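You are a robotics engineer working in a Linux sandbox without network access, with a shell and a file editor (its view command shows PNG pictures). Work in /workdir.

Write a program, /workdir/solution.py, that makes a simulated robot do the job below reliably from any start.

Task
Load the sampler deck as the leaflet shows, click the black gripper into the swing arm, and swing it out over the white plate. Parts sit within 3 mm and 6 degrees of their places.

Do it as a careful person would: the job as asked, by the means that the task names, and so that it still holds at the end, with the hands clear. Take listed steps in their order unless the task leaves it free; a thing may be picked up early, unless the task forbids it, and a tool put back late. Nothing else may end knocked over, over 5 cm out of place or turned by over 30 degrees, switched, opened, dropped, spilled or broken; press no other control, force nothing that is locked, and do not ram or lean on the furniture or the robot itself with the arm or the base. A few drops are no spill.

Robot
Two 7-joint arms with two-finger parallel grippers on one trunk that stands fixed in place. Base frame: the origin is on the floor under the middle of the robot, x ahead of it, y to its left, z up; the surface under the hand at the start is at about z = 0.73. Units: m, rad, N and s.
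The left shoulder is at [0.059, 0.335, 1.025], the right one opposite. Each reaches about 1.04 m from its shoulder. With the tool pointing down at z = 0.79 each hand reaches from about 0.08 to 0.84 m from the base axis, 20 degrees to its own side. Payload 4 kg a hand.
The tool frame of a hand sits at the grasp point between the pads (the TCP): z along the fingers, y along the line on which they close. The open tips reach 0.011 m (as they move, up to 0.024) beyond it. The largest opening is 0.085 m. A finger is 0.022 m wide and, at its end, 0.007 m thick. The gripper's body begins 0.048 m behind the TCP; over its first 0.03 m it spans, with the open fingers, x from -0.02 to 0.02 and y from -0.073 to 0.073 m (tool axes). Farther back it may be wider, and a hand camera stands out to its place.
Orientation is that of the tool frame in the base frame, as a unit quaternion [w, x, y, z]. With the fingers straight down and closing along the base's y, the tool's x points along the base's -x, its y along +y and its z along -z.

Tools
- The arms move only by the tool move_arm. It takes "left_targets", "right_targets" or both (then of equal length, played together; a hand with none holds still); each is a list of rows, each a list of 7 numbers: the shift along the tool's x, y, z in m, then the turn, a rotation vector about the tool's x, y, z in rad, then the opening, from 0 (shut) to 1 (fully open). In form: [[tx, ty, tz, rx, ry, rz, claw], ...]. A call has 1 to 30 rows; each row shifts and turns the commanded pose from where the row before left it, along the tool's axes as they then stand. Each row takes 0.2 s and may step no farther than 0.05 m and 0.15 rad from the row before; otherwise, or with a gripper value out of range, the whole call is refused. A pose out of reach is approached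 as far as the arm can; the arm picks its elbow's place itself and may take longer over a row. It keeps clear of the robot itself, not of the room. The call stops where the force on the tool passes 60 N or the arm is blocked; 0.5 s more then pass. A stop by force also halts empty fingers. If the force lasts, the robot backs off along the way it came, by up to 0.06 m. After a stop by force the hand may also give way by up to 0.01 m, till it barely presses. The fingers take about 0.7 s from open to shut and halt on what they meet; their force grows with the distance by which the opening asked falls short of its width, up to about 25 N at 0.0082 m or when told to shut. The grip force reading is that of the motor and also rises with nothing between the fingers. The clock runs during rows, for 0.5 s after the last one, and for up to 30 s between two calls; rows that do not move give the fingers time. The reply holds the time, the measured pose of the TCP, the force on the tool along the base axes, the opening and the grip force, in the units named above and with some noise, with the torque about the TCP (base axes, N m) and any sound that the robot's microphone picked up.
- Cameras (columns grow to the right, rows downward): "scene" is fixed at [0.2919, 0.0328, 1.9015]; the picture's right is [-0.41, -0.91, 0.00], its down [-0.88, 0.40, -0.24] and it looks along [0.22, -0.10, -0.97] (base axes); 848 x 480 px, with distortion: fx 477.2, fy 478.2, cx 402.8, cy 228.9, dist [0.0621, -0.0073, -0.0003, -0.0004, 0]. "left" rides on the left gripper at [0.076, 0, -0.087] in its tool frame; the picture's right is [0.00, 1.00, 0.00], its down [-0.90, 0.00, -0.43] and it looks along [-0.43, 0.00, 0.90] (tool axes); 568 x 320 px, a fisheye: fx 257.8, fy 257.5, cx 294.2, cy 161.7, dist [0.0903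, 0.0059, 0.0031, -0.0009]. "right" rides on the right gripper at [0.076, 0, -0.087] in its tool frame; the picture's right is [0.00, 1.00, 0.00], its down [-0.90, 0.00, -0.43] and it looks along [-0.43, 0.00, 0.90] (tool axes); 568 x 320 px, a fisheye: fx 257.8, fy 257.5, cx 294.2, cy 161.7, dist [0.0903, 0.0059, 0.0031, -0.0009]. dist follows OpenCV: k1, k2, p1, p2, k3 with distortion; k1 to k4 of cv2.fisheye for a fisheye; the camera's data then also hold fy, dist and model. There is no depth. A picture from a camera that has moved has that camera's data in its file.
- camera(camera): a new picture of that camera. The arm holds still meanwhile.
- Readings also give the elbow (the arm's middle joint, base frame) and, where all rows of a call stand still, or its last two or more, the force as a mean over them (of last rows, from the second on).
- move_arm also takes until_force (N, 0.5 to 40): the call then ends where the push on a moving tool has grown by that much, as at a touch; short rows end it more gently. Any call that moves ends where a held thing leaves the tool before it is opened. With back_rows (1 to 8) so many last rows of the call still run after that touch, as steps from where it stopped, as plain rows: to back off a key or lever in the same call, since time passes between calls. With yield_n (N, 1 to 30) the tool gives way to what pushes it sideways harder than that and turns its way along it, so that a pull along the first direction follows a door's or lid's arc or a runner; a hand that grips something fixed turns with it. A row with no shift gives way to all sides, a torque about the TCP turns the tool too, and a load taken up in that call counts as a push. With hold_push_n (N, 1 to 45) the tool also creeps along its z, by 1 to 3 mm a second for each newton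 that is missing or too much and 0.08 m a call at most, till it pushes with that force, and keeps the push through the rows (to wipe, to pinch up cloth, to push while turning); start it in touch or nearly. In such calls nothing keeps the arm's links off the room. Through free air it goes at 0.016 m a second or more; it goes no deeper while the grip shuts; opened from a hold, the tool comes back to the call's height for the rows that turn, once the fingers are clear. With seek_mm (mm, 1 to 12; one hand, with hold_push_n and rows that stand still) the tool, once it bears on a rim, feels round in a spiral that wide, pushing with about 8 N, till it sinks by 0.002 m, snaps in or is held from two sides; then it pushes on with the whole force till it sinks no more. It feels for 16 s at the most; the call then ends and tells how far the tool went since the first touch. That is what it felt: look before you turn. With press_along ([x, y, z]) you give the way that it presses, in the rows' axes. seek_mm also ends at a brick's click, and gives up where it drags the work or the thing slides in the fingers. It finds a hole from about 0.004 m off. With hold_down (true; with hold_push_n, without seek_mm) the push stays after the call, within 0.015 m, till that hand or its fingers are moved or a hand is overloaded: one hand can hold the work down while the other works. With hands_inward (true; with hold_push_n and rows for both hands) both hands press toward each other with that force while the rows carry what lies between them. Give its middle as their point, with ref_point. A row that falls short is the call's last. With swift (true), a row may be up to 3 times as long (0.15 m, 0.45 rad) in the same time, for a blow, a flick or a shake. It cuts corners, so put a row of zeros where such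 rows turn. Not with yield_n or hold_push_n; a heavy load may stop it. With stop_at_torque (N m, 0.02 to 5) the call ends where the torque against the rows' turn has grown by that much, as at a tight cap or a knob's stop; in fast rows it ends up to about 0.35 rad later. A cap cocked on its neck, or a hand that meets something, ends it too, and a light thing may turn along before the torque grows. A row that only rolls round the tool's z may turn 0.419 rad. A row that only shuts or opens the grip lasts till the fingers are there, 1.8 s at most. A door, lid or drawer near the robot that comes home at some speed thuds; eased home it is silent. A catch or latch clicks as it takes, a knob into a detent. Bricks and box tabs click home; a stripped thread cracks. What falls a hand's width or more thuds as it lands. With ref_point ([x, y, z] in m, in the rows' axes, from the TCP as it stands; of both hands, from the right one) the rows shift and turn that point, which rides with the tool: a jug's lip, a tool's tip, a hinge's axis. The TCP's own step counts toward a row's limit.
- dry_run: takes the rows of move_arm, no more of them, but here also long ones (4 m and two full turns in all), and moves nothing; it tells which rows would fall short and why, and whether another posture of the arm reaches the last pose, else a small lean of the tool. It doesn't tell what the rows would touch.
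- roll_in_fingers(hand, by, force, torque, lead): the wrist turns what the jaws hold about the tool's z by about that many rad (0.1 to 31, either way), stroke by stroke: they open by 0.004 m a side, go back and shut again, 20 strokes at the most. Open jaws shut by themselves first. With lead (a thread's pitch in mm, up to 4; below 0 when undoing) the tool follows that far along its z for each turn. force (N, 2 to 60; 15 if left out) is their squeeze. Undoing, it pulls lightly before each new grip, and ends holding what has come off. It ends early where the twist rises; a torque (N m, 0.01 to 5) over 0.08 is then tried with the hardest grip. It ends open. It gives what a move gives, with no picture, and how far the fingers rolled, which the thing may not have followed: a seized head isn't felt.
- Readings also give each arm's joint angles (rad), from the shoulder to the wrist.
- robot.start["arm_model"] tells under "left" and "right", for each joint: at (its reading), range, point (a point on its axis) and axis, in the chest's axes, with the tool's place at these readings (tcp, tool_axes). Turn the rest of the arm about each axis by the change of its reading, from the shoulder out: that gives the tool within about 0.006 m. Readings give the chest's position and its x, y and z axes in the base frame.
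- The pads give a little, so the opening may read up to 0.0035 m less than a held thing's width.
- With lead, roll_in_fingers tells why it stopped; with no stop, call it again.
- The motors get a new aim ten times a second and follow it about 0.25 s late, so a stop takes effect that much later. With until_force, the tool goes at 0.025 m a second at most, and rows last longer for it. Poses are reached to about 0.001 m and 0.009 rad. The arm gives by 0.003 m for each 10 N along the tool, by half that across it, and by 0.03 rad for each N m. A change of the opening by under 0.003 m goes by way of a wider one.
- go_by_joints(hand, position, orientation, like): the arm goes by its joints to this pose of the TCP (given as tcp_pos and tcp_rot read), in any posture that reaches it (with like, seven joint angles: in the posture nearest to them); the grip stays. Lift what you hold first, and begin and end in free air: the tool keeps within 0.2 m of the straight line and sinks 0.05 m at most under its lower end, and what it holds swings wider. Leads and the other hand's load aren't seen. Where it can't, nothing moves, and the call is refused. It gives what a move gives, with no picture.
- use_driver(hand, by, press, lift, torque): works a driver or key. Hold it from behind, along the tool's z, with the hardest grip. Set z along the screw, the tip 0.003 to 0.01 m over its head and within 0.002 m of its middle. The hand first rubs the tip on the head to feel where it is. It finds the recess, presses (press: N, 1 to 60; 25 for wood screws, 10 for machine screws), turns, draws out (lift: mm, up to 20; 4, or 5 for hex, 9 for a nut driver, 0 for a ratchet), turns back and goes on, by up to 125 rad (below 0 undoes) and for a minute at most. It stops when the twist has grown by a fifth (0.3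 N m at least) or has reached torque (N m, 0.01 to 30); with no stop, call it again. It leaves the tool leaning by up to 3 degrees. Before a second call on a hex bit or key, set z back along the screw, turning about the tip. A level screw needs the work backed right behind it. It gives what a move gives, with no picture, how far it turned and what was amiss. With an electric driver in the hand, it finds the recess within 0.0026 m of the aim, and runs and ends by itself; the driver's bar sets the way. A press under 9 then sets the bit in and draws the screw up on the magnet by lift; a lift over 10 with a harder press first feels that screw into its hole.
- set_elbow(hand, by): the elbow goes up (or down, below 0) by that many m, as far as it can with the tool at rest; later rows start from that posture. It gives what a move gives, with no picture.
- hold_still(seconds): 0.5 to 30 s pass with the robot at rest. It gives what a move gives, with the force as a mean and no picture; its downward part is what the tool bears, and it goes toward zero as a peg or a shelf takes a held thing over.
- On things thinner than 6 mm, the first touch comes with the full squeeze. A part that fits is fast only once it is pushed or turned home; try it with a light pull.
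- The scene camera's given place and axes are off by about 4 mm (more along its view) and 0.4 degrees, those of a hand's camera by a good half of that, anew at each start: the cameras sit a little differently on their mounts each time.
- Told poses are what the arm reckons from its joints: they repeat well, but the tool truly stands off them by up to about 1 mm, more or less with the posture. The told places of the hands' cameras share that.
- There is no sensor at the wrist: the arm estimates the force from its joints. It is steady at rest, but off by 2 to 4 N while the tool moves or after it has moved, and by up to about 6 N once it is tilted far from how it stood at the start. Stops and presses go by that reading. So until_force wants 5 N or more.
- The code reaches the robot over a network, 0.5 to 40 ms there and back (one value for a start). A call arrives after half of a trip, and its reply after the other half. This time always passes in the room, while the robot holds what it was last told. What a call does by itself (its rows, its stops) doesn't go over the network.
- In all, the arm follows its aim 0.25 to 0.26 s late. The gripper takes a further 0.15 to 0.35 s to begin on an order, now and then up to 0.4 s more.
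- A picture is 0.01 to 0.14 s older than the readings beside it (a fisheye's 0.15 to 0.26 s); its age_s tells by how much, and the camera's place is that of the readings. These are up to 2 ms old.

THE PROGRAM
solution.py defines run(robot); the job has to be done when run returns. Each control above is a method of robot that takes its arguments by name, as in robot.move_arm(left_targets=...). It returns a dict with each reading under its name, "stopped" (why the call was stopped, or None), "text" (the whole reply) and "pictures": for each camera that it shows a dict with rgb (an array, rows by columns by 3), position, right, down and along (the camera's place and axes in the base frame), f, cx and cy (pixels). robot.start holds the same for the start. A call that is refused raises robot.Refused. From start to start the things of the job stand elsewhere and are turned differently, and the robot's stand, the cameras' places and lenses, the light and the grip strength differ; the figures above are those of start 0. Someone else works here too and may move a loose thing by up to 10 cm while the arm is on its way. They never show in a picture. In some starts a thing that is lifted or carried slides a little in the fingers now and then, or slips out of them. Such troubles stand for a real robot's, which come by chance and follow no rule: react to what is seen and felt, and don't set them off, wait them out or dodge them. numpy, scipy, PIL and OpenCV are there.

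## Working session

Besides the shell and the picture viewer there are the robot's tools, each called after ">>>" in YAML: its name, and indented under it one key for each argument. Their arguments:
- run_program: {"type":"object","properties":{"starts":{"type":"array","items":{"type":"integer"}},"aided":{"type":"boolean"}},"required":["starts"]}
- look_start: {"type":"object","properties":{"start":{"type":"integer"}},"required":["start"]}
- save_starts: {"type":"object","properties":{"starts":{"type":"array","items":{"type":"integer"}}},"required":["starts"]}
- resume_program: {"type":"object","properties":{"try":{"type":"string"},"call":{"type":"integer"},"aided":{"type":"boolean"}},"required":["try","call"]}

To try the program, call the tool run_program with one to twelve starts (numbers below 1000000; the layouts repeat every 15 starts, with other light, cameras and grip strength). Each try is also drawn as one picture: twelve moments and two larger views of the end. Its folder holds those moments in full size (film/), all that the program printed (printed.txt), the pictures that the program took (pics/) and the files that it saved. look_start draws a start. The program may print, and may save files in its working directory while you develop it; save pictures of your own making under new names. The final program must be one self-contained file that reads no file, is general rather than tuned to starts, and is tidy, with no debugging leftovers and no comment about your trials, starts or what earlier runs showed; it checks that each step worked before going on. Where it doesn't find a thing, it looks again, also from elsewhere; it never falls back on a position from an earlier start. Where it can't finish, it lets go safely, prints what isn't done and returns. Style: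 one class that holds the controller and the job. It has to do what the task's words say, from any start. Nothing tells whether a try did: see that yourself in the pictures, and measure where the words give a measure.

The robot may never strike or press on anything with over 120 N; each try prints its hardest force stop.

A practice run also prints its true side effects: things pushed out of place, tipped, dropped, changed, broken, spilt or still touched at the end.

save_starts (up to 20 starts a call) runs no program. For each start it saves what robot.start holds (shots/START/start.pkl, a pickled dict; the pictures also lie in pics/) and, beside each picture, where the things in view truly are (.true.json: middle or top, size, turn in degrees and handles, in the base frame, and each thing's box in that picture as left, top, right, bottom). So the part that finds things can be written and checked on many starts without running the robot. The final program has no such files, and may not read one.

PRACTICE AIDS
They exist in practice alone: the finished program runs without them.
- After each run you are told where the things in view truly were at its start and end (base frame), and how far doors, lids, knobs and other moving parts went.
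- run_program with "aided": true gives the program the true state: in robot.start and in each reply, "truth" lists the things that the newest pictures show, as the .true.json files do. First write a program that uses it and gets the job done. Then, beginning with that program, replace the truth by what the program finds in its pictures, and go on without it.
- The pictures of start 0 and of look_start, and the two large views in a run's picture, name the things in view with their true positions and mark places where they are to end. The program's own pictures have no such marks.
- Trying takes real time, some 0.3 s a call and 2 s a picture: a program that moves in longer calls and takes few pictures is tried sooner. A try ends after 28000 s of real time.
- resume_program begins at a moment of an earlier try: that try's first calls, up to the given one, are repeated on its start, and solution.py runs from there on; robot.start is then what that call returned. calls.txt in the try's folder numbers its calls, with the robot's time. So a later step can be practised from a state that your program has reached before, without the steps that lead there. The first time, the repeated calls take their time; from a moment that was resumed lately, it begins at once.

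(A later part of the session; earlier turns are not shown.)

>>> run_program:
  starts: [49,50,51,52,53,54,55,56,57,58,59,60]
  aided: true

```text
start 49: the program ran to its end; ended at 747 s after 375 calls; force stops 0; side effects: none; picture: runs/026_start49/film.png
truly, at the start (base frame, m): tip rack middle [0.595, 0.398, 0.757], turned 5.0 degrees; tube block middle [0.439, 0.052, 0.745], turned 104.0 degrees; blue trough middle [0.762, 0.142, 0.751], turned -171.0 degrees; orange trough middle [0.451, 0.257, 0.751], turned -169.0 degrees; assay plate middle [0.723, -0.374, 0.739], turned -148.0 degrees; plate cover middle [0.672, -0.257, 0.741], turned -85.0 degrees; dye vial middle [0.597, -0.333, 0.761], turned 6.0 degrees; waste cup middle [0.831, -0.305, 0.757], turned 79.0 degrees; red cryo tube middle [0.64, 0.207, 0.762], turned -97.0 degrees; yellow cryo tube middle [0.722, 0.388, 0.762], turned 88.0 degrees; green cryo tube middle [0.669, 0.333, 0.762], turned -142.0 degrees; purple cryo tube middle [0.882, 0.226, 0.762], turned -64.0 degrees; plate gripper middle [0.494, -0.353, 0.782], turned -146.0 degrees; swing arm middle [0.705, -0.15, 0.849], turned to 0.0 degrees (shut 0.0, open 90.0); roller middle [0.545, -0.451, 0.742], turned -90.0 degrees; roller middle [0.545, -0.493, 0.742], turned -90.0 degrees
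truly, at the end (base frame, m): tip rack middle [0.595, 0.125, 0.769], turned 90.0 degrees; tube block middle [0.595, 0.056, 0.757], turned 90.0 degrees; blue trough middle [0.595, 0.001, 0.763], turned 90.0 degrees; orange trough middle [0.595, -0.052, 0.763], turned 90.0 degrees; assay plate middle [0.595, -0.125, 0.751], turned -90.0 degrees; plate cover middle [0.595, -0.125, 0.763], turned -90.0 degrees; dye vial middle [0.697, 0.031, 0.773], turned -8.0 degrees; waste cup middle [0.696, 0.115, 0.77], turned 97.0 degrees; red cryo tube middle [0.554, 0.057, 0.778], turned 10.0 degrees; yellow cryo tube middle [0.582, 0.057, 0.778], turned 87.0 degrees; green cryo tube middle [0.607, 0.056, 0.778], turned -37.0 degrees; purple cryo tube middle [0.636, 0.056, 0.778], turned -138.0 degrees; plate gripper middle [0.61, -0.125, 0.832], turned 0.0 degrees; blue fitting middle [0.411, 0.568, 0.736], turned 0.0 degrees; green fitting middle [0.448, 0.58, 0.736], turned 0.0 degrees; yellow fitting middle [0.374, 0.58, 0.736], turned 0.0 degrees
truly, parts that move: swing arm turns from 0 (shut) to 90 (open) degrees: 0 at the start, 0 to 90 on the way, 90 at the end
The deck is loaded and the gripper is swung out over the plate.

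start 50: the program ran to its end; ended at 539 s after 286 calls; force stops 0; side effects: none; picture: runs/026_start50/film.png
truly, at the start (base frame, m): tip rack middle [0.329, 0.205, 0.757], turned -30.0 degrees; tube block middle [0.557, 0.386, 0.745], turned 80.0 degrees; blue trough middle [0.646, 0.537, 0.751], turned -68.0 degrees; orange trough middle [0.669, 0.384, 0.751], turned -32.0 degrees; assay plate middle [0.85, -0.166, 0.739], turned 113.0 degrees; plate cover middle [0.55, -0.148, 0.741], turned -70.0 degrees; dye vial middle [0.799, -0.273, 0.761], turned 116.0 degrees; waste cup middle [0.674, -0.073, 0.757], turned -152.0 degrees; red cryo tube middle [0.796, 0.443, 0.762], turned 164.0 degrees; yellow cryo tube middle [0.714, 0.248, 0.762], turned -15.0 degrees; green cryo tube middle [0.722, 0.082, 0.762], turned 169.0 degrees; purple cryo tube middle [0.791, 0.574, 0.762], turned -152.0 degrees; plate gripper middle [0.346, 0.085, 0.782], turned 137.0 degrees; swing arm middle [0.655, 0.0, 0.849], turned to 0.0 degrees (shut 0.0, open 90.0); roller middle [0.495, -0.301, 0.742], turned -90.0 degrees; roller middle [0.495, -0.343, 0.742], turned -90.0 degrees
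truly, at the end (base frame, m): tip rack middle [0.545, 0.275, 0.769], turned 90.0 degrees; tube block middle [0.545, 0.206, 0.757], turned 90.0 degrees; blue trough middle [0.545, 0.15, 0.763], turned -90.0 degrees; orange trough middle [0.545, 0.098, 0.763], turned 90.0 degrees; assay plate middle [0.545, 0.025, 0.751], turned 90.0 degrees; plate cover middle [0.545, 0.024, 0.763], turned 90.0 degrees; dye vial middle [0.647, 0.18, 0.773], turned -169.0 degrees; waste cup middle [0.647, 0.266, 0.77], turned 179.0 degrees; red cryo tube middle [0.504, 0.206, 0.778], turned 150.0 degrees; yellow cryo tube middle [0.531, 0.207, 0.778], turned -16.0 degrees; green cryo tube middle [0.558, 0.206, 0.778], turned 169.0 degrees; purple cryo tube middle [0.585, 0.206, 0.778], turned -122.0 degrees; plate gripper middle [0.56, 0.025, 0.832], turned 0.0 degrees; rotor disc middle [0.525, -0.66, 0.739], turned -90.0 degrees; blue fitting middle [0.361, 0.718, 0.736], turned 0.0 degrees; green fitting middle [0.398, 0.73, 0.736], turned 0.0 degrees
truly, parts that move: swing arm turns from 0 (shut) to 90 (open) degrees: 0 at the start, 0 to 90 on the way, 90 at the end
The deck is loaded and the gripper is swung out over the plate.

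start 51: the program ran to its end; ended at 523 s after 272 calls; force stops 0; side effects: none; picture: runs/026_start51/film.png
truly, at the start (base frame, m): tip rack middle [0.403, 0.0, 0.757], turned 79.0 degrees; tube block middle [0.41, 0.23, 0.745], turned 6.0 degrees; blue trough middle [0.434, 0.093, 0.751], turned 121.0 degrees; orange trough middle [0.633, 0.258, 0.751], turned -83.0 degrees; assay plate middle [0.651, -0.386, 0.739], turned -109.0 degrees; plate cover middle [0.652, -0.237, 0.741], turned -85.0 degrees; dye vial middle [0.653, -0.309, 0.761], turned 12.0 degrees; waste cup middle [0.804, -0.403, 0.757], turned 176.0 degrees; red cryo tube middle [0.721, 0.342, 0.762], turned -141.0 degrees; yellow cryo tube middle [0.532, 0.275, 0.762], turned -15.0 degrees; green cryo tube middle [0.867, 0.154, 0.762], turned 20.0 degrees; purple cryo tube middle [0.666, 0.175, 0.762], turned 116.0 degrees; plate gripper middle [0.403, -0.19, 0.782], turned 55.0 degrees; swing arm middle [0.705, -0.15, 0.849], turned to 0.0 degrees (shut 0.0, open 90.0); roller middle [0.545, -0.451, 0.742], turned -90.0 degrees
truly, at the end (base frame, m): tip rack middle [0.595, 0.125, 0.769], turned 90.0 degrees; tube block middle [0.595, 0.056, 0.757], turned -90.0 degrees; blue trough middle [0.595, 0.0, 0.763], turned -90.0 degrees; orange trough middle [0.595, -0.052, 0.763], turned -90.0 degrees; assay plate middle [0.595, -0.125, 0.751], turned -90.0 degrees; plate cover middle [0.596, -0.125, 0.763], turned -90.0 degrees; dye vial middle [0.697, 0.031, 0.773], turned -62.0 degrees; waste cup middle [0.697, 0.115, 0.77], turned -123.0 degrees; red cryo tube middle [0.555, 0.056, 0.778], turned -141.0 degrees; yellow cryo tube middle [0.582, 0.057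, 0.778], turned 75.0 degrees; green cryo tube middle [0.61, 0.057, 0.778], turned 36.0 degrees; purple cryo tube middle [0.636, 0.057, 0.778], turned 116.0 degrees; plate gripper middle [0.61, -0.125, 0.832], turned 0.0 degrees; blue fitting middle [0.411, 0.568, 0.736], turned 0.0 degrees; green fitting middle [0.448, 0.58, 0.736], turned 0.0 degrees; yellow fitting middle [0.374, 0.58, 0.736], turned 0.0 degrees
truly, parts that move: swing arm turns from 0 (shut) to 90 (open) degrees: 0 at the start, 0 to 90 on the way, 90 at the end
The deck is loaded and the gripper is swung out over the plate.

start 52: the program ran to its end; ended at 469 s after 241 calls; force stops 0; side effects: none; picture: runs/026_start52/film.png
truly, at the start (base frame, m): tip rack middle [0.455, 0.331, 0.757], turned -176.0 degrees; tube block middle [0.432, 0.156, 0.745], turned -11.0 degrees; blue trough middle [0.606, 0.302, 0.751], turned -99.0 degrees; orange trough middle [0.622, 0.398, 0.751], turned 117.0 degrees; assay plate middle [0.35, -0.29, 0.739], turned -45.0 degrees; plate cover middle [0.631, -0.244, 0.741], turned -85.0 degrees; dye vial middle [0.682, -0.407, 0.761], turned -31.0 degrees; waste cup middle [0.603, -0.402, 0.757], turned 96.0 degrees; red cryo tube middle [0.714, 0.126, 0.762], turned -174.0 degrees; yellow cryo tube middle [0.65, 0.214, 0.762], turned -110.0 degrees; green cryo tube middle [0.504, 0.214, 0.762], turned -126.0 degrees; purple cryo tube middle [0.605, 0.225, 0.762], turned 42.0 degrees; plate gripper middle [0.775, -0.324, 0.782], turned -151.0 degrees; swing arm middle [0.655, -0.15, 0.849], turned to 0.0 degrees (shut 0.0, open 90.0); cryo tube stand middle [0.74, 0.275, 0.742], turned -90.0 degrees; roller middle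 [0.495, -0.451, 0.742], turned -90.0 degrees
truly, at the end (base frame, m): tip rack middle [0.545, 0.125, 0.769], turned -90.0 degrees; tube block middle [0.545, 0.056, 0.757], turned -90.0 degrees; blue trough middle [0.545, 0.0, 0.763], turned -90.0 degrees; orange trough middle [0.545, -0.052, 0.763], turned 90.0 degrees; assay plate middle [0.545, -0.125, 0.751], turned 90.0 degrees; plate cover middle [0.546, -0.125, 0.763], turned -90.0 degrees; dye vial middle [0.648, 0.03, 0.773], turned -76.0 degrees; waste cup middle [0.647, 0.115, 0.77], turned -130.0 degrees; red cryo tube middle [0.505, 0.056, 0.778], turned -174.0 degrees; yellow cryo tube middle [0.532, 0.057, 0.778], turned -104.0 degrees; green cryo tube middle [0.558, 0.056, 0.778], turned -21.0 degrees; purple cryo tube middle [0.586, 0.056, 0.778], turned -48.0 degrees; plate gripper middle [0.56, -0.125, 0.832], turned 0.0 degrees; green fitting middle [0.398, 0.58, 0.736], turned 0.0 degrees; blue fitting middle [0.361, 0.568, 0.736], turned 0.0 degrees; roller middle [0.495, -0.535, 0.742], turned -90.0 degrees
truly, parts that move: swing arm turns from 0 (shut) to 90 (open) degrees: 0 at the start, 0 to 90 on the way, 90 at the end
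The deck is loaded and the gripper is swung out over the plate.

start 53: the program ran to its end; ended at 477 s after 242 calls; force stops 0; side effects: none; picture: runs/026_start53/film.png
truly, at the start (base frame, m): tip rack middle [0.723, 0.379, 0.757], turned -101.0 degrees; tube block middle [0.459, 0.171, 0.745], turned -7.0 degrees; blue trough middle [0.392, 0.007, 0.751], turned -113.0 degrees; orange trough middle [0.533, 0.298, 0.751], turned 147.0 degrees; assay plate middle [0.548, -0.398, 0.739], turned -119.0 degrees; plate cover middle [0.619, -0.292, 0.741], turned -79.0 degrees; dye vial middle [0.699, -0.377, 0.761], turned 149.0 degrees; waste cup middle [0.871, -0.341, 0.757], turned 152.0 degrees; red cryo tube middle [0.318, 0.217, 0.762], turned -137.0 degrees; yellow cryo tube middle [0.714, -0.081, 0.762], turned -178.0 degrees; green cryo tube middle [0.882, 0.231, 0.762], turned 98.0 degrees; purple cryo tube middle [0.651, 0.152, 0.762], turned 7.0 degrees; plate gripper middle [0.391, -0.169, 0.782], turned 36.0 degrees; swing arm middle [0.655, -0.2, 0.849], turned to 0.0 degrees (shut 0.0, open 90.0)
truly, at the end (base frame, m): tip rack middle [0.545, 0.075, 0.769], turned -90.0 degrees; tube block middle [0.545, 0.006, 0.757], turned 90.0 degrees; blue trough middle [0.545, -0.05, 0.763], turned -90.0 degrees; orange trough middle [0.545, -0.102, 0.763], turned -90.0 degrees; assay plate middle [0.545, -0.175, 0.751], turned -90.0 degrees; plate cover middle [0.544, -0.175, 0.763], turned -90.0 degrees; dye vial middle [0.647, -0.02, 0.773], turned -151.0 degrees; waste cup middle [0.646, 0.065, 0.77], turned 122.0 degrees; red cryo tube middle [0.505, 0.006, 0.778], turned -2.0 degrees; yellow cryo tube middle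 [0.531, 0.006, 0.778], turned 167.0 degrees; green cryo tube middle [0.559, 0.006, 0.778], turned 98.0 degrees; purple cryo tube middle [0.586, 0.006, 0.778], turned 37.0 degrees; plate gripper middle [0.56, -0.175, 0.832], turned 0.0 degrees; green fitting middle [0.398, 0.53, 0.736], turned 0.0 degrees; blue fitting middle [0.361, 0.518, 0.736], turned 0.0 degrees; roller middle [0.495, -0.543, 0.742], turned -90.0 degrees
truly, parts that move: swing arm turns from 0 (shut) to 90 (open) degrees: 0 at the start, 0 to 90 on the way, 90 at the end
The deck is loaded and the gripper is swung out over the plate.

start 54: the program ran to its end; ended at 162 s after 94 calls; force stops 0; side effects: none; picture: runs/026_start54/film.png
truly, at the start (base frame, m): tip rack middle [0.369, 0.121, 0.757], turned -71.0 degrees; tube block middle [0.616, 0.372, 0.745], turned 177.0 degrees; blue trough middle [0.448, 0.298, 0.751], turned 19.0 degrees; orange trough middle [0.786, 0.457, 0.751], turned 138.0 degrees; assay plate middle [0.583, -0.295, 0.739], turned -74.0 degrees; plate cover middle [0.647, -0.199, 0.741], turned -85.0 degrees; dye vial middle [0.366, -0.298, 0.761], turned 27.0 degrees; waste cup middle [0.824, -0.259, 0.757], turned -82.0 degrees; red cryo tube middle [0.696, 0.14, 0.762], turned 127.0 degrees; yellow cryo tube middle [0.528, 0.28, 0.762], turned 143.0 degrees; green cryo tube middle [0.859, 0.285, 0.762], turned 169.0 degrees; purple cryo tube middle [0.634, 0.233, 0.762], turned 41.0 degrees; plate gripper middle [0.38, -0.123, 0.782], turned -73.0 degrees; swing arm middle [0.655, -0.1, 0.849], turned to 0.0 degrees (shut 0.0, open 90.0); cryo tube stand middle [0.74, 0.325, 0.742], turned -90.0 degrees
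truly, at the end (base frame, m): tip rack middle [0.369, 0.121, 0.757], turned -71.0 degrees; tube block middle [0.616, 0.372, 0.745], turned 177.0 degrees; blue trough middle [0.448, 0.298, 0.751], turned 19.0 degrees; orange trough middle [0.786, 0.457, 0.751], turned 138.0 degrees; assay plate middle [0.583, -0.295, 0.739], turned -74.0 degrees; plate cover middle [0.647, -0.199, 0.741], turned -85.0 degrees; dye vial middle [0.366, -0.298, 0.761], turned 27.0 degrees; waste cup middle [0.718, 0.118, 0.752], turned -96.0 degrees; red cryo tube middle [0.7, 0.173, 0.739], turned 171.0 degrees; yellow cryo tube middle [0.528, 0.28, 0.762], turned 143.0 degrees; green cryo tube middle [0.859, 0.285, 0.762], turned 169.0 degrees; purple cryo tube middle [0.634, 0.233, 0.762], turned 41.0 degrees; plate gripper middle [0.38, -0.123, 0.782], turned -73.0 degrees; green fitting middle [0.398, 0.63, 0.736], turned 0.0 degrees; blue fitting middle [0.361, 0.618, 0.736], turned 0.0 degrees; roller middle [0.495, -0.485, 0.742], turned -90.0 degrees
truly, parts that move: swing arm turns from 0 (shut) to 90 (open) degrees: 0 at the start, 0 to 0 on the way, 0 at the end
Stopped: the waste cup was lost. Not done: waste cup, dye vial, tube block, blue trough, orange trough, tip rack, purple tube, green tube, yellow tube, red tube, assay plate, plate cover, black gripper, swinging the arm out.

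start 55: the program ran to its end; ended at 468 s after 246 calls; force stops 0; side effects: none; picture: runs/026_start55/film.png
truly, at the start (base frame, m): tip rack middle [0.5, 0.181, 0.757], turned 40.0 degrees; tube block middle [0.407, -0.03, 0.745], turned -2.0 degrees; blue trough middle [0.752, 0.263, 0.751], turned 89.0 degrees; orange trough middle [0.603, 0.103, 0.751], turned -178.0 degrees; assay plate middle [0.752, -0.493, 0.739], turned -105.0 degrees; plate cover middle [0.901, -0.474, 0.741], turned 10.0 degrees; dye vial middle [0.521, -0.49, 0.761], turned -151.0 degrees; waste cup middle [0.689, -0.39, 0.757], turned -14.0 degrees; red cryo tube middle [0.479, -0.062, 0.762], turned -52.0 degrees; yellow cryo tube middle [0.965, 0.161, 0.762], turned -171.0 degrees; green cryo tube middle [0.717, 0.204, 0.762], turned -75.0 degrees; purple cryo tube middle [0.759, 0.154, 0.762], turned 122.0 degrees; plate gripper middle [0.47, -0.143, 0.782], turned 105.0 degrees; swing arm middle [0.755, -0.3, 0.849], turned to 0.0 degrees (shut 0.0, open 90.0)
truly, at the end (base frame, m): tip rack middle [0.645, -0.025, 0.769], turned 90.0 degrees; tube block middle [0.645, -0.093, 0.757], turned -90.0 degrees; blue trough middle [0.645, -0.15, 0.763], turned 90.0 degrees; orange trough middle [0.645, -0.202, 0.763], turned 90.0 degrees; assay plate middle [0.645, -0.275, 0.751], turned -90.0 degrees; plate cover middle [0.644, -0.275, 0.763], turned 90.0 degrees; dye vial middle [0.747, -0.119, 0.773], turned -120.0 degrees; waste cup middle [0.747, -0.035, 0.77], turned 16.0 degrees; red cryo tube middle [0.605, -0.093, 0.778], turned -95.0 degrees; yellow cryo tube middle [0.632, -0.093, 0.778], turned -156.0 degrees; green cryo tube middle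 [0.659, -0.093, 0.778], turned -30.0 degrees; purple cryo tube middle [0.686, -0.093, 0.778], turned 122.0 degrees; plate gripper middle [0.66, -0.275, 0.832], turned 0.0 degrees; yellow fitting middle [0.424, 0.43, 0.736], turned 0.0 degrees; red fitting middle [0.35, 0.43, 0.736], turned 0.0 degrees; white fitting middle [0.387, 0.418, 0.736], turned 0.0 degrees
truly, parts that move: swing arm turns from 0 (shut) to 90 (open) degrees: 0 at the start, 0 to 90 on the way, 90 at the end
The deck is loaded and the gripper is swung out over the plate.

start 56: the program ran to its end; ended at 481 s after 244 calls; force stops 0; side effects: none; picture: runs/026_start56/film.png
truly, at the start (base frame, m): tip rack middle [0.623, 0.186, 0.757], turned -41.0 degrees; tube block middle [0.491, 0.152, 0.745], turned -87.0 degrees; blue trough middle [0.291, -0.05, 0.751], turned 1.0 degrees; orange trough middle [0.551, 0.321, 0.751], turned -99.0 degrees; assay plate middle [0.393, -0.173, 0.739], turned -6.0 degrees; plate cover middle [0.567, -0.372, 0.741], turned -96.0 degrees; dye vial middle [0.871, -0.453, 0.761], turned -68.0 degrees; waste cup middle [0.746, -0.532, 0.757], turned 160.0 degrees; red cryo tube middle [0.813, 0.17, 0.762], turned 152.0 degrees; yellow cryo tube middle [0.708, -0.101, 0.762], turned -106.0 degrees; green cryo tube middle [0.806, 0.248, 0.762], turned -3.0 degrees; purple cryo tube middle [0.714, -0.051, 0.762], turned -123.0 degrees; plate gripper middle [0.646, -0.46, 0.782], turned -94.0 degrees; swing arm middle [0.655, -0.25, 0.849], turned to 0.0 degrees (shut 0.0, open 90.0); cryo tube stand middle [0.74, 0.175, 0.742], turned -90.0 degrees
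truly, at the end (base frame, m): tip rack middle [0.545, 0.025, 0.769], turned 90.0 degrees; tube block middle [0.545, -0.044, 0.757], turned -90.0 degrees; blue trough middle [0.545, -0.1, 0.763], turned -90.0 degrees; orange trough middle [0.545, -0.152, 0.763], turned -90.0 degrees; assay plate middle [0.545, -0.225, 0.751], turned -90.0 degrees; plate cover middle [0.545, -0.225, 0.763], turned -90.0 degrees; dye vial middle [0.647, -0.07, 0.773], turned -8.0 degrees; waste cup middle [0.647, 0.015, 0.77], turned -155.0 degrees; red cryo tube middle [0.504, -0.043, 0.778], turned 166.0 degrees; yellow cryo tube middle [0.532, -0.044, 0.778], turned -107.0 degrees; green cryo tube middle [0.558, -0.044, 0.778], turned -3.0 degrees; purple cryo tube middle [0.586, -0.044, 0.778], turned -93.0 degrees; plate gripper middle [0.56, -0.225, 0.832], turned 0.0 degrees; green fitting middle [0.398, 0.48, 0.736], turned 0.0 degrees; roller middle [0.495, -0.551, 0.742], turned -90.0 degrees; roller middle [0.495, -0.593, 0.742], turned -90.0 degrees
truly, parts that move: swing arm turns from 0 (shut) to 90 (open) degrees: 0 at the start, 0 to 90 on the way, 90 at the end
The deck is loaded and the gripper is swung out over the plate.

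start 57: the program ran to its end; ended at 560 s after 294 calls; force stops 0; side effects: none; picture: runs/026_start57/film.png
truly, at the start (base frame, m): tip rack middle [0.37, 0.151, 0.757], turned 28.0 degrees; tube block middle [0.363, -0.05, 0.745], turned 38.0 degrees; blue trough middle [0.558, 0.055, 0.751], turned -93.0 degrees; orange trough middle [0.54, 0.221, 0.751], turned -108.0 degrees; assay plate middle [0.39, -0.263, 0.739], turned 110.0 degrees; plate cover middle [0.635, -0.412, 0.741], turned -97.0 degrees; dye vial middle [0.728, -0.292, 0.761], turned 32.0 degrees; waste cup middle [0.755, -0.524, 0.757], turned 32.0 degrees; red cryo tube middle [0.648, 0.221, 0.762], turned -179.0 degrees; yellow cryo tube middle [0.721, 0.269, 0.762], turned 141.0 degrees; green cryo tube middle [0.464, 0.111, 0.762], turned 174.0 degrees; purple cryo tube middle [0.681, 0.084, 0.762], turned 138.0 degrees; plate gripper middle [0.597, -0.518, 0.782], turned -139.0 degrees; swing arm middle [0.655, -0.3, 0.849], turned to 0.0 degrees (shut 0.0, open 90.0); cryo tube stand middle [0.74, 0.125, 0.742], turned -90.0 degrees; roller middle [0.495, -0.601, 0.742], turned -90.0 degrees
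truly, at the end (base frame, m): tip rack middle [0.545, -0.025, 0.769], turned 90.0 degrees; tube block middle [0.545, -0.094, 0.757], turned 90.0 degrees; blue trough middle [0.545, -0.15, 0.763], turned -90.0 degrees; orange trough middle [0.545, -0.202, 0.763], turned -90.0 degrees; assay plate middle [0.545, -0.275, 0.751], turned -90.0 degrees; plate cover middle [0.546, -0.274, 0.763], turned -90.0 degrees; dye vial middle [0.647, -0.12, 0.773], turned 77.0 degrees; waste cup middle [0.647, -0.035, 0.77], turned 16.0 degrees; red cryo tube middle [0.505, -0.094, 0.778], turned -179.0 degrees; yellow cryo tube middle [0.531, -0.093, 0.778], turned 142.0 degrees; green cryo tube middle [0.558, -0.094, 0.778], turned -126.0 degrees; purple cryo tube middle [0.586, -0.093, 0.778], turned 49.0 degrees; plate gripper middle [0.56, -0.275, 0.832], turned 0.0 degrees; roller middle [0.495, -0.601, 0.742], turned -90.0 degrees; roller middle [0.495, -0.643, 0.742], turned -90.0 degrees; green fitting middle [0.398, 0.43, 0.736], turned 0.0 degrees
truly, parts that move: swing arm turns from 0 (shut) to 90 (open) degrees: 0 at the start, 0 to 90 on the way, 90 at the end
The deck is loaded and the gripper is swung out over the plate.

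start 58: the program ran to its end; ended at 467 s after 243 calls; force stops 0; side effects: none; picture: runs/026_start58/film.png
truly, at the start (base frame, m): tip rack middle [0.417, 0.267, 0.757], turned -141.0 degrees; tube block middle [0.373, -0.079, 0.745], turned -36.0 degrees; blue trough middle [0.392, 0.14, 0.751], turned 125.0 degrees; orange trough middle [0.742, 0.365, 0.751], turned 57.0 degrees; assay plate middle [0.387, -0.344, 0.739], turned 100.0 degrees; plate cover middle [0.568, -0.385, 0.741], turned -107.0 degrees; dye vial middle [0.552, -0.294, 0.761], turned -40.0 degrees; waste cup middle [0.835, -0.378, 0.757], turned -91.0 degrees; red cryo tube middle [0.594, 0.242, 0.762], turned 149.0 degrees; yellow cryo tube middle [0.545, 0.279, 0.762], turned 96.0 degrees; green cryo tube middle [0.55, 0.169, 0.762], turned 162.0 degrees; purple cryo tube middle [0.856, 0.217, 0.762], turned -124.0 degrees; plate gripper middle [0.46, -0.211, 0.782], turned 49.0 degrees; swing arm middle [0.655, -0.2, 0.849], turned to 0.0 degrees (shut 0.0, open 90.0); green fitting middle [0.398, 0.53, 0.736], turned 0.0 degrees; blue fitting middle [0.361, 0.518, 0.736], turned 0.0 degrees
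truly, at the end (base frame, m): tip rack middle [0.545, 0.075, 0.769], turned -90.0 degrees; tube block middle [0.545, 0.006, 0.757], turned -90.0 degrees; blue trough middle [0.545, -0.05, 0.763], turned -90.0 degrees; orange trough middle [0.545, -0.102, 0.763], turned 90.0 degrees; assay plate middle [0.545, -0.175, 0.751], turned -90.0 degrees; plate cover middle [0.546, -0.174, 0.763], turned -90.0 degrees; dye vial middle [0.647, -0.019, 0.773], turned 5.0 degrees; waste cup middle [0.647, 0.065, 0.77], turned -106.0 degrees; red cryo tube middle [0.505, 0.006, 0.778], turned -106.0 degrees; yellow cryo tube middle [0.532, 0.006, 0.778], turned -159.0 degrees; green cryo tube middle [0.558, 0.007, 0.778], turned -93.0 degrees; purple cryo tube middle [0.586, 0.007, 0.778], turned 146.0 degrees; plate gripper middle [0.56, -0.175, 0.832], turned 0.0 degrees; green fitting middle [0.398, 0.53, 0.736], turned 0.0 degrees; blue fitting middle [0.361, 0.518, 0.736], turned 0.0 degrees; roller middle [0.495, -0.543, 0.742], turned -90.0 degrees
truly, parts that move: swing arm turns from 0 (shut) to 90 (open) degrees: 0 at the start, 0 to 90 on the way, 90 at the end
The deck is loaded and the gripper is swung out over the plate.

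start 59: the program ran to its end; ended at 480 s after 245 calls; force stops 0; side effects: none; picture: runs/026_start59/film.png
truly, at the start (base frame, m): tip rack middle [0.543, 0.124, 0.757], turned 95.0 degrees; tube block middle [0.373, 0.007, 0.745], turned -169.0 degrees; blue trough middle [0.632, 0.287, 0.751], turned -122.0 degrees; orange trough middle [0.363, 0.232, 0.751], turned 74.0 degrees; assay plate middle [0.528, -0.501, 0.739], turned -137.0 degrees; plate cover middle [0.591, -0.39, 0.741], turned -86.0 degrees; dye vial middle [0.717, -0.313, 0.761], turned 160.0 degrees; waste cup middle [0.715, -0.496, 0.757], turned -168.0 degrees; red cryo tube middle [0.3, 0.031, 0.762], turned 140.0 degrees; yellow cryo tube middle [0.629, 0.15, 0.762], turned 3.0 degrees; green cryo tube middle [0.516, 0.222, 0.762], turned 167.0 degrees; purple cryo tube middle [0.439, -0.06, 0.762], turned -172.0 degrees; plate gripper middle [0.383, -0.147, 0.782], turned 109.0 degrees; swing arm middle [0.655, -0.3, 0.849], turned to 0.0 degrees (shut 0.0, open 90.0)
truly, at the end (base frame, m): tip rack middle [0.545, -0.025, 0.769], turned 90.0 degrees; tube block middle [0.545, -0.094, 0.757], turned 90.0 degrees; blue trough middle [0.545, -0.15, 0.763], turned -90.0 degrees; orange trough middle [0.545, -0.202, 0.763], turned -90.0 degrees; assay plate middle [0.545, -0.275, 0.751], turned -90.0 degrees; plate cover middle [0.545, -0.276, 0.763], turned -90.0 degrees; dye vial middle [0.647, -0.12, 0.773], turned 85.0 degrees; waste cup middle [0.647, -0.035, 0.77], turned -123.0 degrees; red cryo tube middle [0.505, -0.094, 0.778], turned -115.0 degrees; yellow cryo tube middle [0.531, -0.094, 0.778], turned 123.0 degrees; green cryo tube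 middle [0.559, -0.093, 0.778], turned -162.0 degrees; purple cryo tube middle [0.586, -0.093, 0.778], turned 173.0 degrees; plate gripper middle [0.56, -0.275, 0.832], turned 0.0 degrees; roller middle [0.495, -0.601, 0.742], turned -90.0 degrees; roller middle [0.495, -0.643, 0.742], turned -90.0 degrees; green fitting middle [0.398, 0.43, 0.736], turned 0.0 degrees
truly, parts that move: swing arm turns from 0 (shut) to 90 (open) degrees: 0 at the start, 0 to 90 on the way, 90 at the end
The deck is loaded and the gripper is swung out over the plate.

start 60: the program ran to its end; ended at 476 s after 241 calls; force stops 0; side effects: none; picture: runs/026_start60/film.png
truly, at the start (base frame, m): tip rack middle [0.479, 0.197, 0.757], turned 39.0 degrees; tube block middle [0.406, -0.037, 0.745], turned -43.0 degrees; blue trough middle [0.559, 0.398, 0.751], turned -135.0 degrees; orange trough middle [0.64, 0.257, 0.751], turned -64.0 degrees; assay plate middle [0.498, -0.441, 0.739], turned -98.0 degrees; plate cover middle [0.68, -0.322, 0.741], turned -118.0 degrees; dye vial middle [0.72, -0.433, 0.761], turned 23.0 degrees; waste cup middle [0.927, -0.39, 0.757], turned 35.0 degrees; red cryo tube middle [0.885, 0.189, 0.762], turned 45.0 degrees; yellow cryo tube middle [0.837, 0.199, 0.762], turned 163.0 degrees; green cryo tube middle [0.629, 0.152, 0.762], turned -175.0 degrees; purple cryo tube middle [0.669, 0.18, 0.762], turned 117.0 degrees; plate gripper middle [0.463, -0.205, 0.782], turned 50.0 degrees; swing arm middle [0.705, -0.2, 0.849], turned to 0.0 degrees (shut 0.0, open 90.0)
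truly, at the end (base frame, m): tip rack middle [0.595, 0.075, 0.769], turned 90.0 degrees; tube block middle [0.595, 0.006, 0.757], turned 90.0 degrees; blue trough middle [0.595, -0.05, 0.763], turned 90.0 degrees; orange trough middle [0.595, -0.102, 0.763], turned -90.0 degrees; assay plate middle [0.595, -0.175, 0.751], turned -90.0 degrees; plate cover middle [0.595, -0.174, 0.763], turned -90.0 degrees; dye vial middle [0.697, -0.021, 0.773], turned 38.0 degrees; waste cup middle [0.697, 0.065, 0.77], turned 20.0 degrees; red cryo tube middle [0.554, 0.006, 0.778], turned 60.0 degrees; yellow cryo tube middle [0.582, 0.006, 0.778], turned 177.0 degrees; green cryo tube middle [0.608, 0.006, 0.778], turned -70.0 degrees; purple cryo tube middle [0.636, 0.006, 0.778], turned -2.0 degrees; plate gripper middle [0.61, -0.175, 0.832], turned 0.0 degrees; blue fitting middle [0.411, 0.518, 0.736], turned 0.0 degrees; yellow fitting middle [0.374, 0.53, 0.736], turned 0.0 degrees; green fitting middle [0.448, 0.53, 0.736], turned 0.0 degrees
truly, parts that move: swing arm turns from 0 (shut) to 90 (open) degrees: 0 at the start, 0 to 90 on the way, 90 at the end
The deck is loaded and the gripper is swung out over the plate.
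```

```bash
cd /workdir; python dev/dg.py 026 | cut -c1-190
```

```text
## 026_start49
   [25 30s] ===== waste cup right w 0.044 turn 0 final lean 20 cost 1.1 [60.0, 60.0]
      [26 30s]     set_elbow ['left hand out of reach, approached as far as the arm can: row 1']
   [55 108s] ===== tube block left w 0.034 turn 0 final lean -0 cost 1.0 [50.0, 50.0]
      [62 129s] note tube block SETBACK the grip has the wrong width
      [65 134s]     set_elbow ['left hand out of reach, approached as far as the arm can: row 1']
      [66 135s]     move_arm ['left hand out of reach, approached as far as the arm can: row 9 (row 9: joint 1 at its end (1 is at the shoulder); short by 0.005 m and 0.105 rad
      [68 137s]     set_elbow ['left hand out of reach, approached as far as the arm can: row 1']
      [71 143s]     set_elbow ['left hand out of reach, approached as far as the arm can: row 1']
      [73 147s] astray tube block m 0.72 [445.7, -38.2, 730.0] up 1.00 TRUE-est [0, -1, 0] tilt 0
   [73 147s] ===== tube block right w 0.034 turn 0 final lean 10 cost 1.1 [50.0, 50.0]
      [74 147s]     set_elbow ['left hand out of reach, approached as far as the arm can: row 1']
   [89 173s] ===== blue trough left w 0.028 turn 0 final lean 20 cost 4.1 [44.0, 44.0]
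      [99 192s]     move_arm ['left hand out of reach, approached as far as the arm can: row 14 (row 14: joint 1 at its end (1 is at the shoulder); short by 0.021 m and 0.122 r
      [99 196s] note blue trough SETBACK the way was barred
      [102 202s] held  v35 [-1.2, -0.1, 3.8] [-0.0, -0.0, 0.1] agr 0.72 m 0.70 n104 TRUE-est [0, -1, 2] tilt 2
      [110 216s]     set_elbow ['left hand out of reach, approached as far as the arm can: row 1']
      [117 234s] astray blue trough m 0.69 [393.9, -10.0, 730.0] up 1.00 TRUE-est [1, 0, -1] tilt 0
   [131 258s] ===== orange trough left w 0.028 turn 0 final lean -0 cost 2.1 [44.0, 37.0]
      [140 273s]     move_arm ['left hand out of reach, approached as far as the arm can: row 10 (row 10: joint 1 at its end (1 is at the shoulder); short by 0.016 m and 0.07 r
      [140 276s] note orange trough SETBACK the way was barred
      [156 304s] astray orange trough m 0.69 [515.5, 260.6, 730.0] up 1.00 TRUE-est [1, -1, -1] tilt 0
   [187 364s] ===== purple tube left w 0.018 turn 0 final lean 30 cost 2.3 [34.0, 34.0]
      [188 364s]     set_elbow ['left hand out of reach, approached as far as the arm can: row 1']
   [202 391s] ===== green tube left w 0.018 turn 0 final lean -0 cost 1.3 [34.0, 34.0]
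      [211 407s]     move_arm ['left hand out of reach, approached as far as the arm can: row 17 (row 17: joint 1 at its end (1 is at the shoulder); short by 0.011 m and 0.052 
      [211 411s] note green tube SETBACK the way was barred
      [212 411s]     move_arm ['left hand out of reach, approached as far as the arm can: row 3 (row 3: joint 1 at its end (1 is at the shoulder); short by 0.009 m and 0.0 rad)
      [228 447s] astray green tube m 0.62 [512.5, 258.4, 730.0] up 1.00 TRUE-est [0, 0, -1] tilt 0
   [259 513s] ===== red tube left w 0.018 turn 0 final lean -0 cost 1.3 [34.0, 34.0]
      [260 513s]     set_elbow ['left hand out of reach, approached as far as the arm can: row 1']
   [274 545s] ===== assay plate right w 0.054 turn 0 final lean 10 cost 2.4 [70.0, 70.0]
      [275 545s]     set_elbow ['left hand out of reach, approached as far as the arm can: row 1']
   [290 574s] ===== plate cover right w 0.059 turn 0 final lean -0 cost 3.5 [75.0, 75.0]
      [298 586s]     STOP stopped in row 9 (right hand): the held thing left the tool; the commanded pose is now the measured one
      [298 589s] note plate cover SETBACK the way was barred
      [306 603s] astray plate cover m 0.52 [614.2, -234.0, 730.0] up 1.00 TRUE-est [1, 0, 0] tilt 0
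   [306 603s] ===== plate cover left w 0.032 turn 90 final lean 30 cost 4.9 [48.0, 48.0]
      [309 610s]     move_arm ['left hand out of reach, approached as far as the arm can: row 15 (row 15: joint 1 at its end (1 is at the shoulder); short by 0.024 m and 0.052 
      [309 615s] note plate cover SETBACK the way was barred
      [312 619s]     set_elbow ['left hand out of reach, approached as far as the arm can: row 1']
      [319 635s] astray plate cover m 0.49 [614.3, -233.6, 730.0] up 1.00 TRUE-est [1, 0, 0] tilt 0
   [319 635s] ===== plate cover right w 0.032 turn 90 final lean 10 cost 5.9 [48.0, 48.0]
      COSTLY
   [374 742s] note swing left -0.42434972177069846
## 026_start50
   [25 31s] ===== waste cup right w 0.044 turn 0 final lean 30 cost 1.5 [60.0, 60.0]
      [28 62s] take  v17 [0.5, 4.3, 0.0] [0.0, 0.0, 0.0] agr 0.04 m 0.01 n78 TRUE-est [2, -87, 1] tilt 0
      [28 62s] note waste cup SETBACK things are not where they were
      [36 76s] astray waste cup m 0.83 [676.4, -154.9, 730.0] up 1.00 TRUE-est [0, 0, 1] tilt 0
   [196 381s] ===== plate cover right w 0.059 turn 0 final lean -0 cost 3.6 [75.0, 75.0]
      [209 405s] seat [0.3, 0.5, 9.0, 2.6, 3.4, -3.6] F[-0.2, 0.4, -1.7] op0.0593 g29.2
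      [217 414s] seat [0.8, 0.6, 9.0, -0.9, -0.3, 1.8] F[-4.7, -0.2, 1.6] op0.0593 g29.8
      [225 422s] seat [0.5, 0.2, 9.0, 1.6, 1.8, -3.3] F[-2.5, -0.2, -0.8] op0.0593 g29.0
      [233 431s] seat [0.3, 0.2, 8.9, -0.8, -0.1, -0.5] F[-1.2, 0.3, 1.8] op0.0593 g29.4
   [285 535s] note swing left -0.43020825951772235
## 026_start51
   [54 110s] ===== tube block left w 0.034 turn 0 final lean -0 cost 1.0 [50.0, 50.0]
      [63 126s]     STOP stopped in row 8 (left hand): the held thing left the tool; the commanded pose is now the measured one
      [63 128s] note tube block SETBACK the way was barred
      [71 140s] astray tube block m 0.75 [412.0, 230.9, 730.0] up 1.00 TRUE-est [1, -1, 0] tilt 0
   [86 169s] ===== blue trough left w 0.028 turn 0 final lean -0 cost 1.9 [44.0, 37.0]
      [92 186s] note blue trough SETBACK the grip has the wrong width
      [100 202s] astray blue trough m 0.62 [425.9, 171.8, 730.0] up 1.00 TRUE-est [0, -2, -1] tilt 0
   [115 231s] ===== orange trough left w 0.028 turn 0 final lean -0 cost 2.1 [44.0, 37.0]
      [124 246s] held  v44 [-0.1, 0.3, 4.0] [0.0, 0.0, 0.0] agr 0.79 m 0.76 n108 TRUE-est [0, 1, 2] tilt 1
   [215 412s] ===== plate cover right w 0.032 turn 90 final lean 10 cost 3.8 [48.0, 48.0]
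      [224 429s] held  v72 [-1.3, 0.1, 6.2] [-0.0, -0.0, -0.0] agr 0.67 m 0.64 n97 TRUE-est [-1, 0, 1] tilt 1
   [271 518s] note swing left -0.7419787717793427
## 026_start52
   [139 269s] ===== yellow tube left w 0.018 turn 0 final lean -0 cost 1.3 [34.0, 34.0]
      [153 295s] inspect yellow tu v52 [0.5, -0.3, 1.3] [-0.3, 0.2, -0.0] agr 0.79 m 0.78 n52 TRUE-est [-1, 1, -3] tilt 0
   [240 465s] note swing left -0.35517618808593004
## 026_start53
   [140 267s] ===== yellow tube right w 0.018 turn 0 final lean 10 cost 1.4 [34.0, 34.0]
      [155 300s] inspect yellow tu v52 [0.0, -0.6, 1.3] [-0.6, -0.1, -0.0] agr 0.77 m 0.76 n48 TRUE-est [-1, 0, -3] tilt 0
   [241 473s] note swing left -0.36297150934323263
## 026_start54
   [25 30s] ===== waste cup right w 0.044 turn 0 final lean 30 cost 1.3 [60.0, 60.0]
      [28 60s] take  v17 [0.2, -2.5, 0.0] [0.0, 0.0, 0.0] agr 0.00 m 0.00 n48 TRUE-est [-74, -27, 1] tilt 0
      [28 60s] note waste cup SETBACK things are not where they were
      [36 73s] astray waste cup m 0.74 [750.9, -288.0, 730.0] up 1.00 TRUE-est [0, 0, 1] tilt 0
   [36 73s] ===== waste cup right w 0.044 turn 0 final lean 20 cost 1.1 [60.0, 60.0]
      [44 84s]     STOP stopped in row 18 (right hand): the held thing left the tool; the commanded pose is now the measured one
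      [44 84s]     HEARD thud
      [44 90s] note waste cup SETBACK the way was barred
      [53 111s] astray waste cup m 0.16 [728.6, 125.3, 785.0] up -1.00 TRUE-est [-11, -7, -6] tilt 90
      [72 129s] astray waste cup m 0.15 [498.0, -21.7, 764.1] up 0.00 TRUE-est [220, 112, -12] tilt 90
      [92 153s] astray waste cup m 0.12 [493.9, -96.8, 797.0] up -1.00 TRUE-est [224, 215, -17] tilt 90
## 026_start55
   [54 106s] ===== tube block right w 0.034 turn 0 final lean -0 cost 1.3 [50.0, 50.0]
      [63 122s] held  v27 [0.2, -0.2, 8.8] [-0.0, -0.0, -0.0] agr 0.68 m 0.68 n142 TRUE-est [-1, -1, 0] tilt 0
   [210 394s] ===== black gripper right w 0.034 turn 90 final lean 10 cost 3.3 [50.0, 50.0]
      [221 416s] seat [0.7, -0.3, 3.3, -2.2, 6.2, -6.9] F[-1.2, -1.1, 5.3] op0.0339 g37.5
   [245 464s] note swing left -0.6495182726768282
## 026_start56
   [243 477s] note swing left -0.5797257958246231
## 026_start57
   [141 264s] ===== yellow tube left w 0.018 turn 0 final lean 10 cost 1.4 [34.0, 34.0]
      [156 296s] inspect yellow tu v52 [0.6, -0.1, 1.7] [-0.2, 0.1, 0.0] agr 0.69 m 0.24 n46 TRUE-est [-1, -1, -3] tilt 0
   [186 354s] ===== plate cover right w 0.059 turn 0 final lean 10 cost 4.7 [75.0, 75.0]
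      [200 379s] seat [0.3, -0.1, 9.1, 1.0, -2.0, -1.3] F[-1.1, -0.4, 2.2] op0.0592 g33.9
      [208 387s] seat [0.4, 0.6, 9.1, -2.3, -4.7, -2.2] F[-0.7, -1.7, 2.0] op0.0592 g33.9
      [211 390s] note plate cover SETBACK it jams
      [227 422s] astray plate cover m 0.44 [493.8, 140.1, 730.0] up 1.00 TRUE-est [0, 0, 0] tilt 0
   [227 422s] ===== plate cover right w 0.059 turn 0 final lean -0 cost 3.6 [75.0, 75.0]
      [233 437s] note plate cover SETBACK the grip has the wrong width
      [242 456s] astray plate cover m 0.54 [408.0, 174.0, 730.0] up 1.00 TRUE-est [0, 0, 0] tilt 0
   [293 556s] note swing left -0.33914327609451184
## 026_start58
   [242 463s] note swing left -0.5356204641562585
## 026_start59
   [244 476s] note swing left -0.2741669196770477
## 026_start60
   [205 401s] ===== black gripper right w 0.034 turn 0 final lean -10 cost 1.2 [50.0, 50.0]
      [216 422s] seat [0.3, 0.3, 2.6, 3.6, 0.8, -1.4] F[-0.2, 2.8, 5.9] op0.0339 g42.2
   [240 471s] note swing left -0.37844549048276277
```

```bash
cd /workdir && awk '/=====/,0' runs/026_start54/log.txt | cut -c1-190 | head -40
```

```text
[25 30s] ===== waste cup right w 0.044 turn 0 final lean 30 cost 1.3 [60.0, 60.0]
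[28 60s] take  v17 [0.2, -2.5, 0.0] [0.0, 0.0, 0.0] agr 0.00 m 0.00 n48 TRUE-est [-74, -27, 1] tilt 0
[28 60s] note waste cup SETBACK things are not where they were
[36 73s] astray waste cup m 0.74 [750.9, -288.0, 730.0] up 1.00 TRUE-est [0, 0, 1] tilt 0
[36 73s] ===== waste cup right w 0.044 turn 0 final lean 20 cost 1.1 [60.0, 60.0]
[38 76s] take  v21 [0.2, 0.2, 0.0] [0.0, 0.0, 0.0] agr 0.83 m 0.82 n48 TRUE-est [0, 0, 1] tilt 0
[41 83s] grip F[-0.2, 2.1, 2.4] op0.044 g32.3
[42 83s] held  v22 [0.3, 0.4, -0.2] [0.1, 0.0, 0.0] agr 0.71 m 0.70 n66 TRUE-est [-1, 0, -1] tilt 0
[44 84s]     STOP stopped in row 18 (right hand): the held thing left the tool; the commanded pose is now the measured one
[44 84s]     HEARD thud
[44 84s]     move_arm ['heard: thud']
[44 90s] note waste cup SETBACK the way was barred
[53 111s] astray waste cup m 0.16 [728.6, 125.3, 785.0] up -1.00 TRUE-est [-11, -7, -6] tilt 90
[72 129s] astray waste cup m 0.15 [498.0, -21.7, 764.1] up 0.00 TRUE-est [220, 112, -12] tilt 90
[92 153s] astray waste cup m 0.12 [493.9, -96.8, 797.0] up -1.00 TRUE-est [224, 215, -17] tilt 90
```

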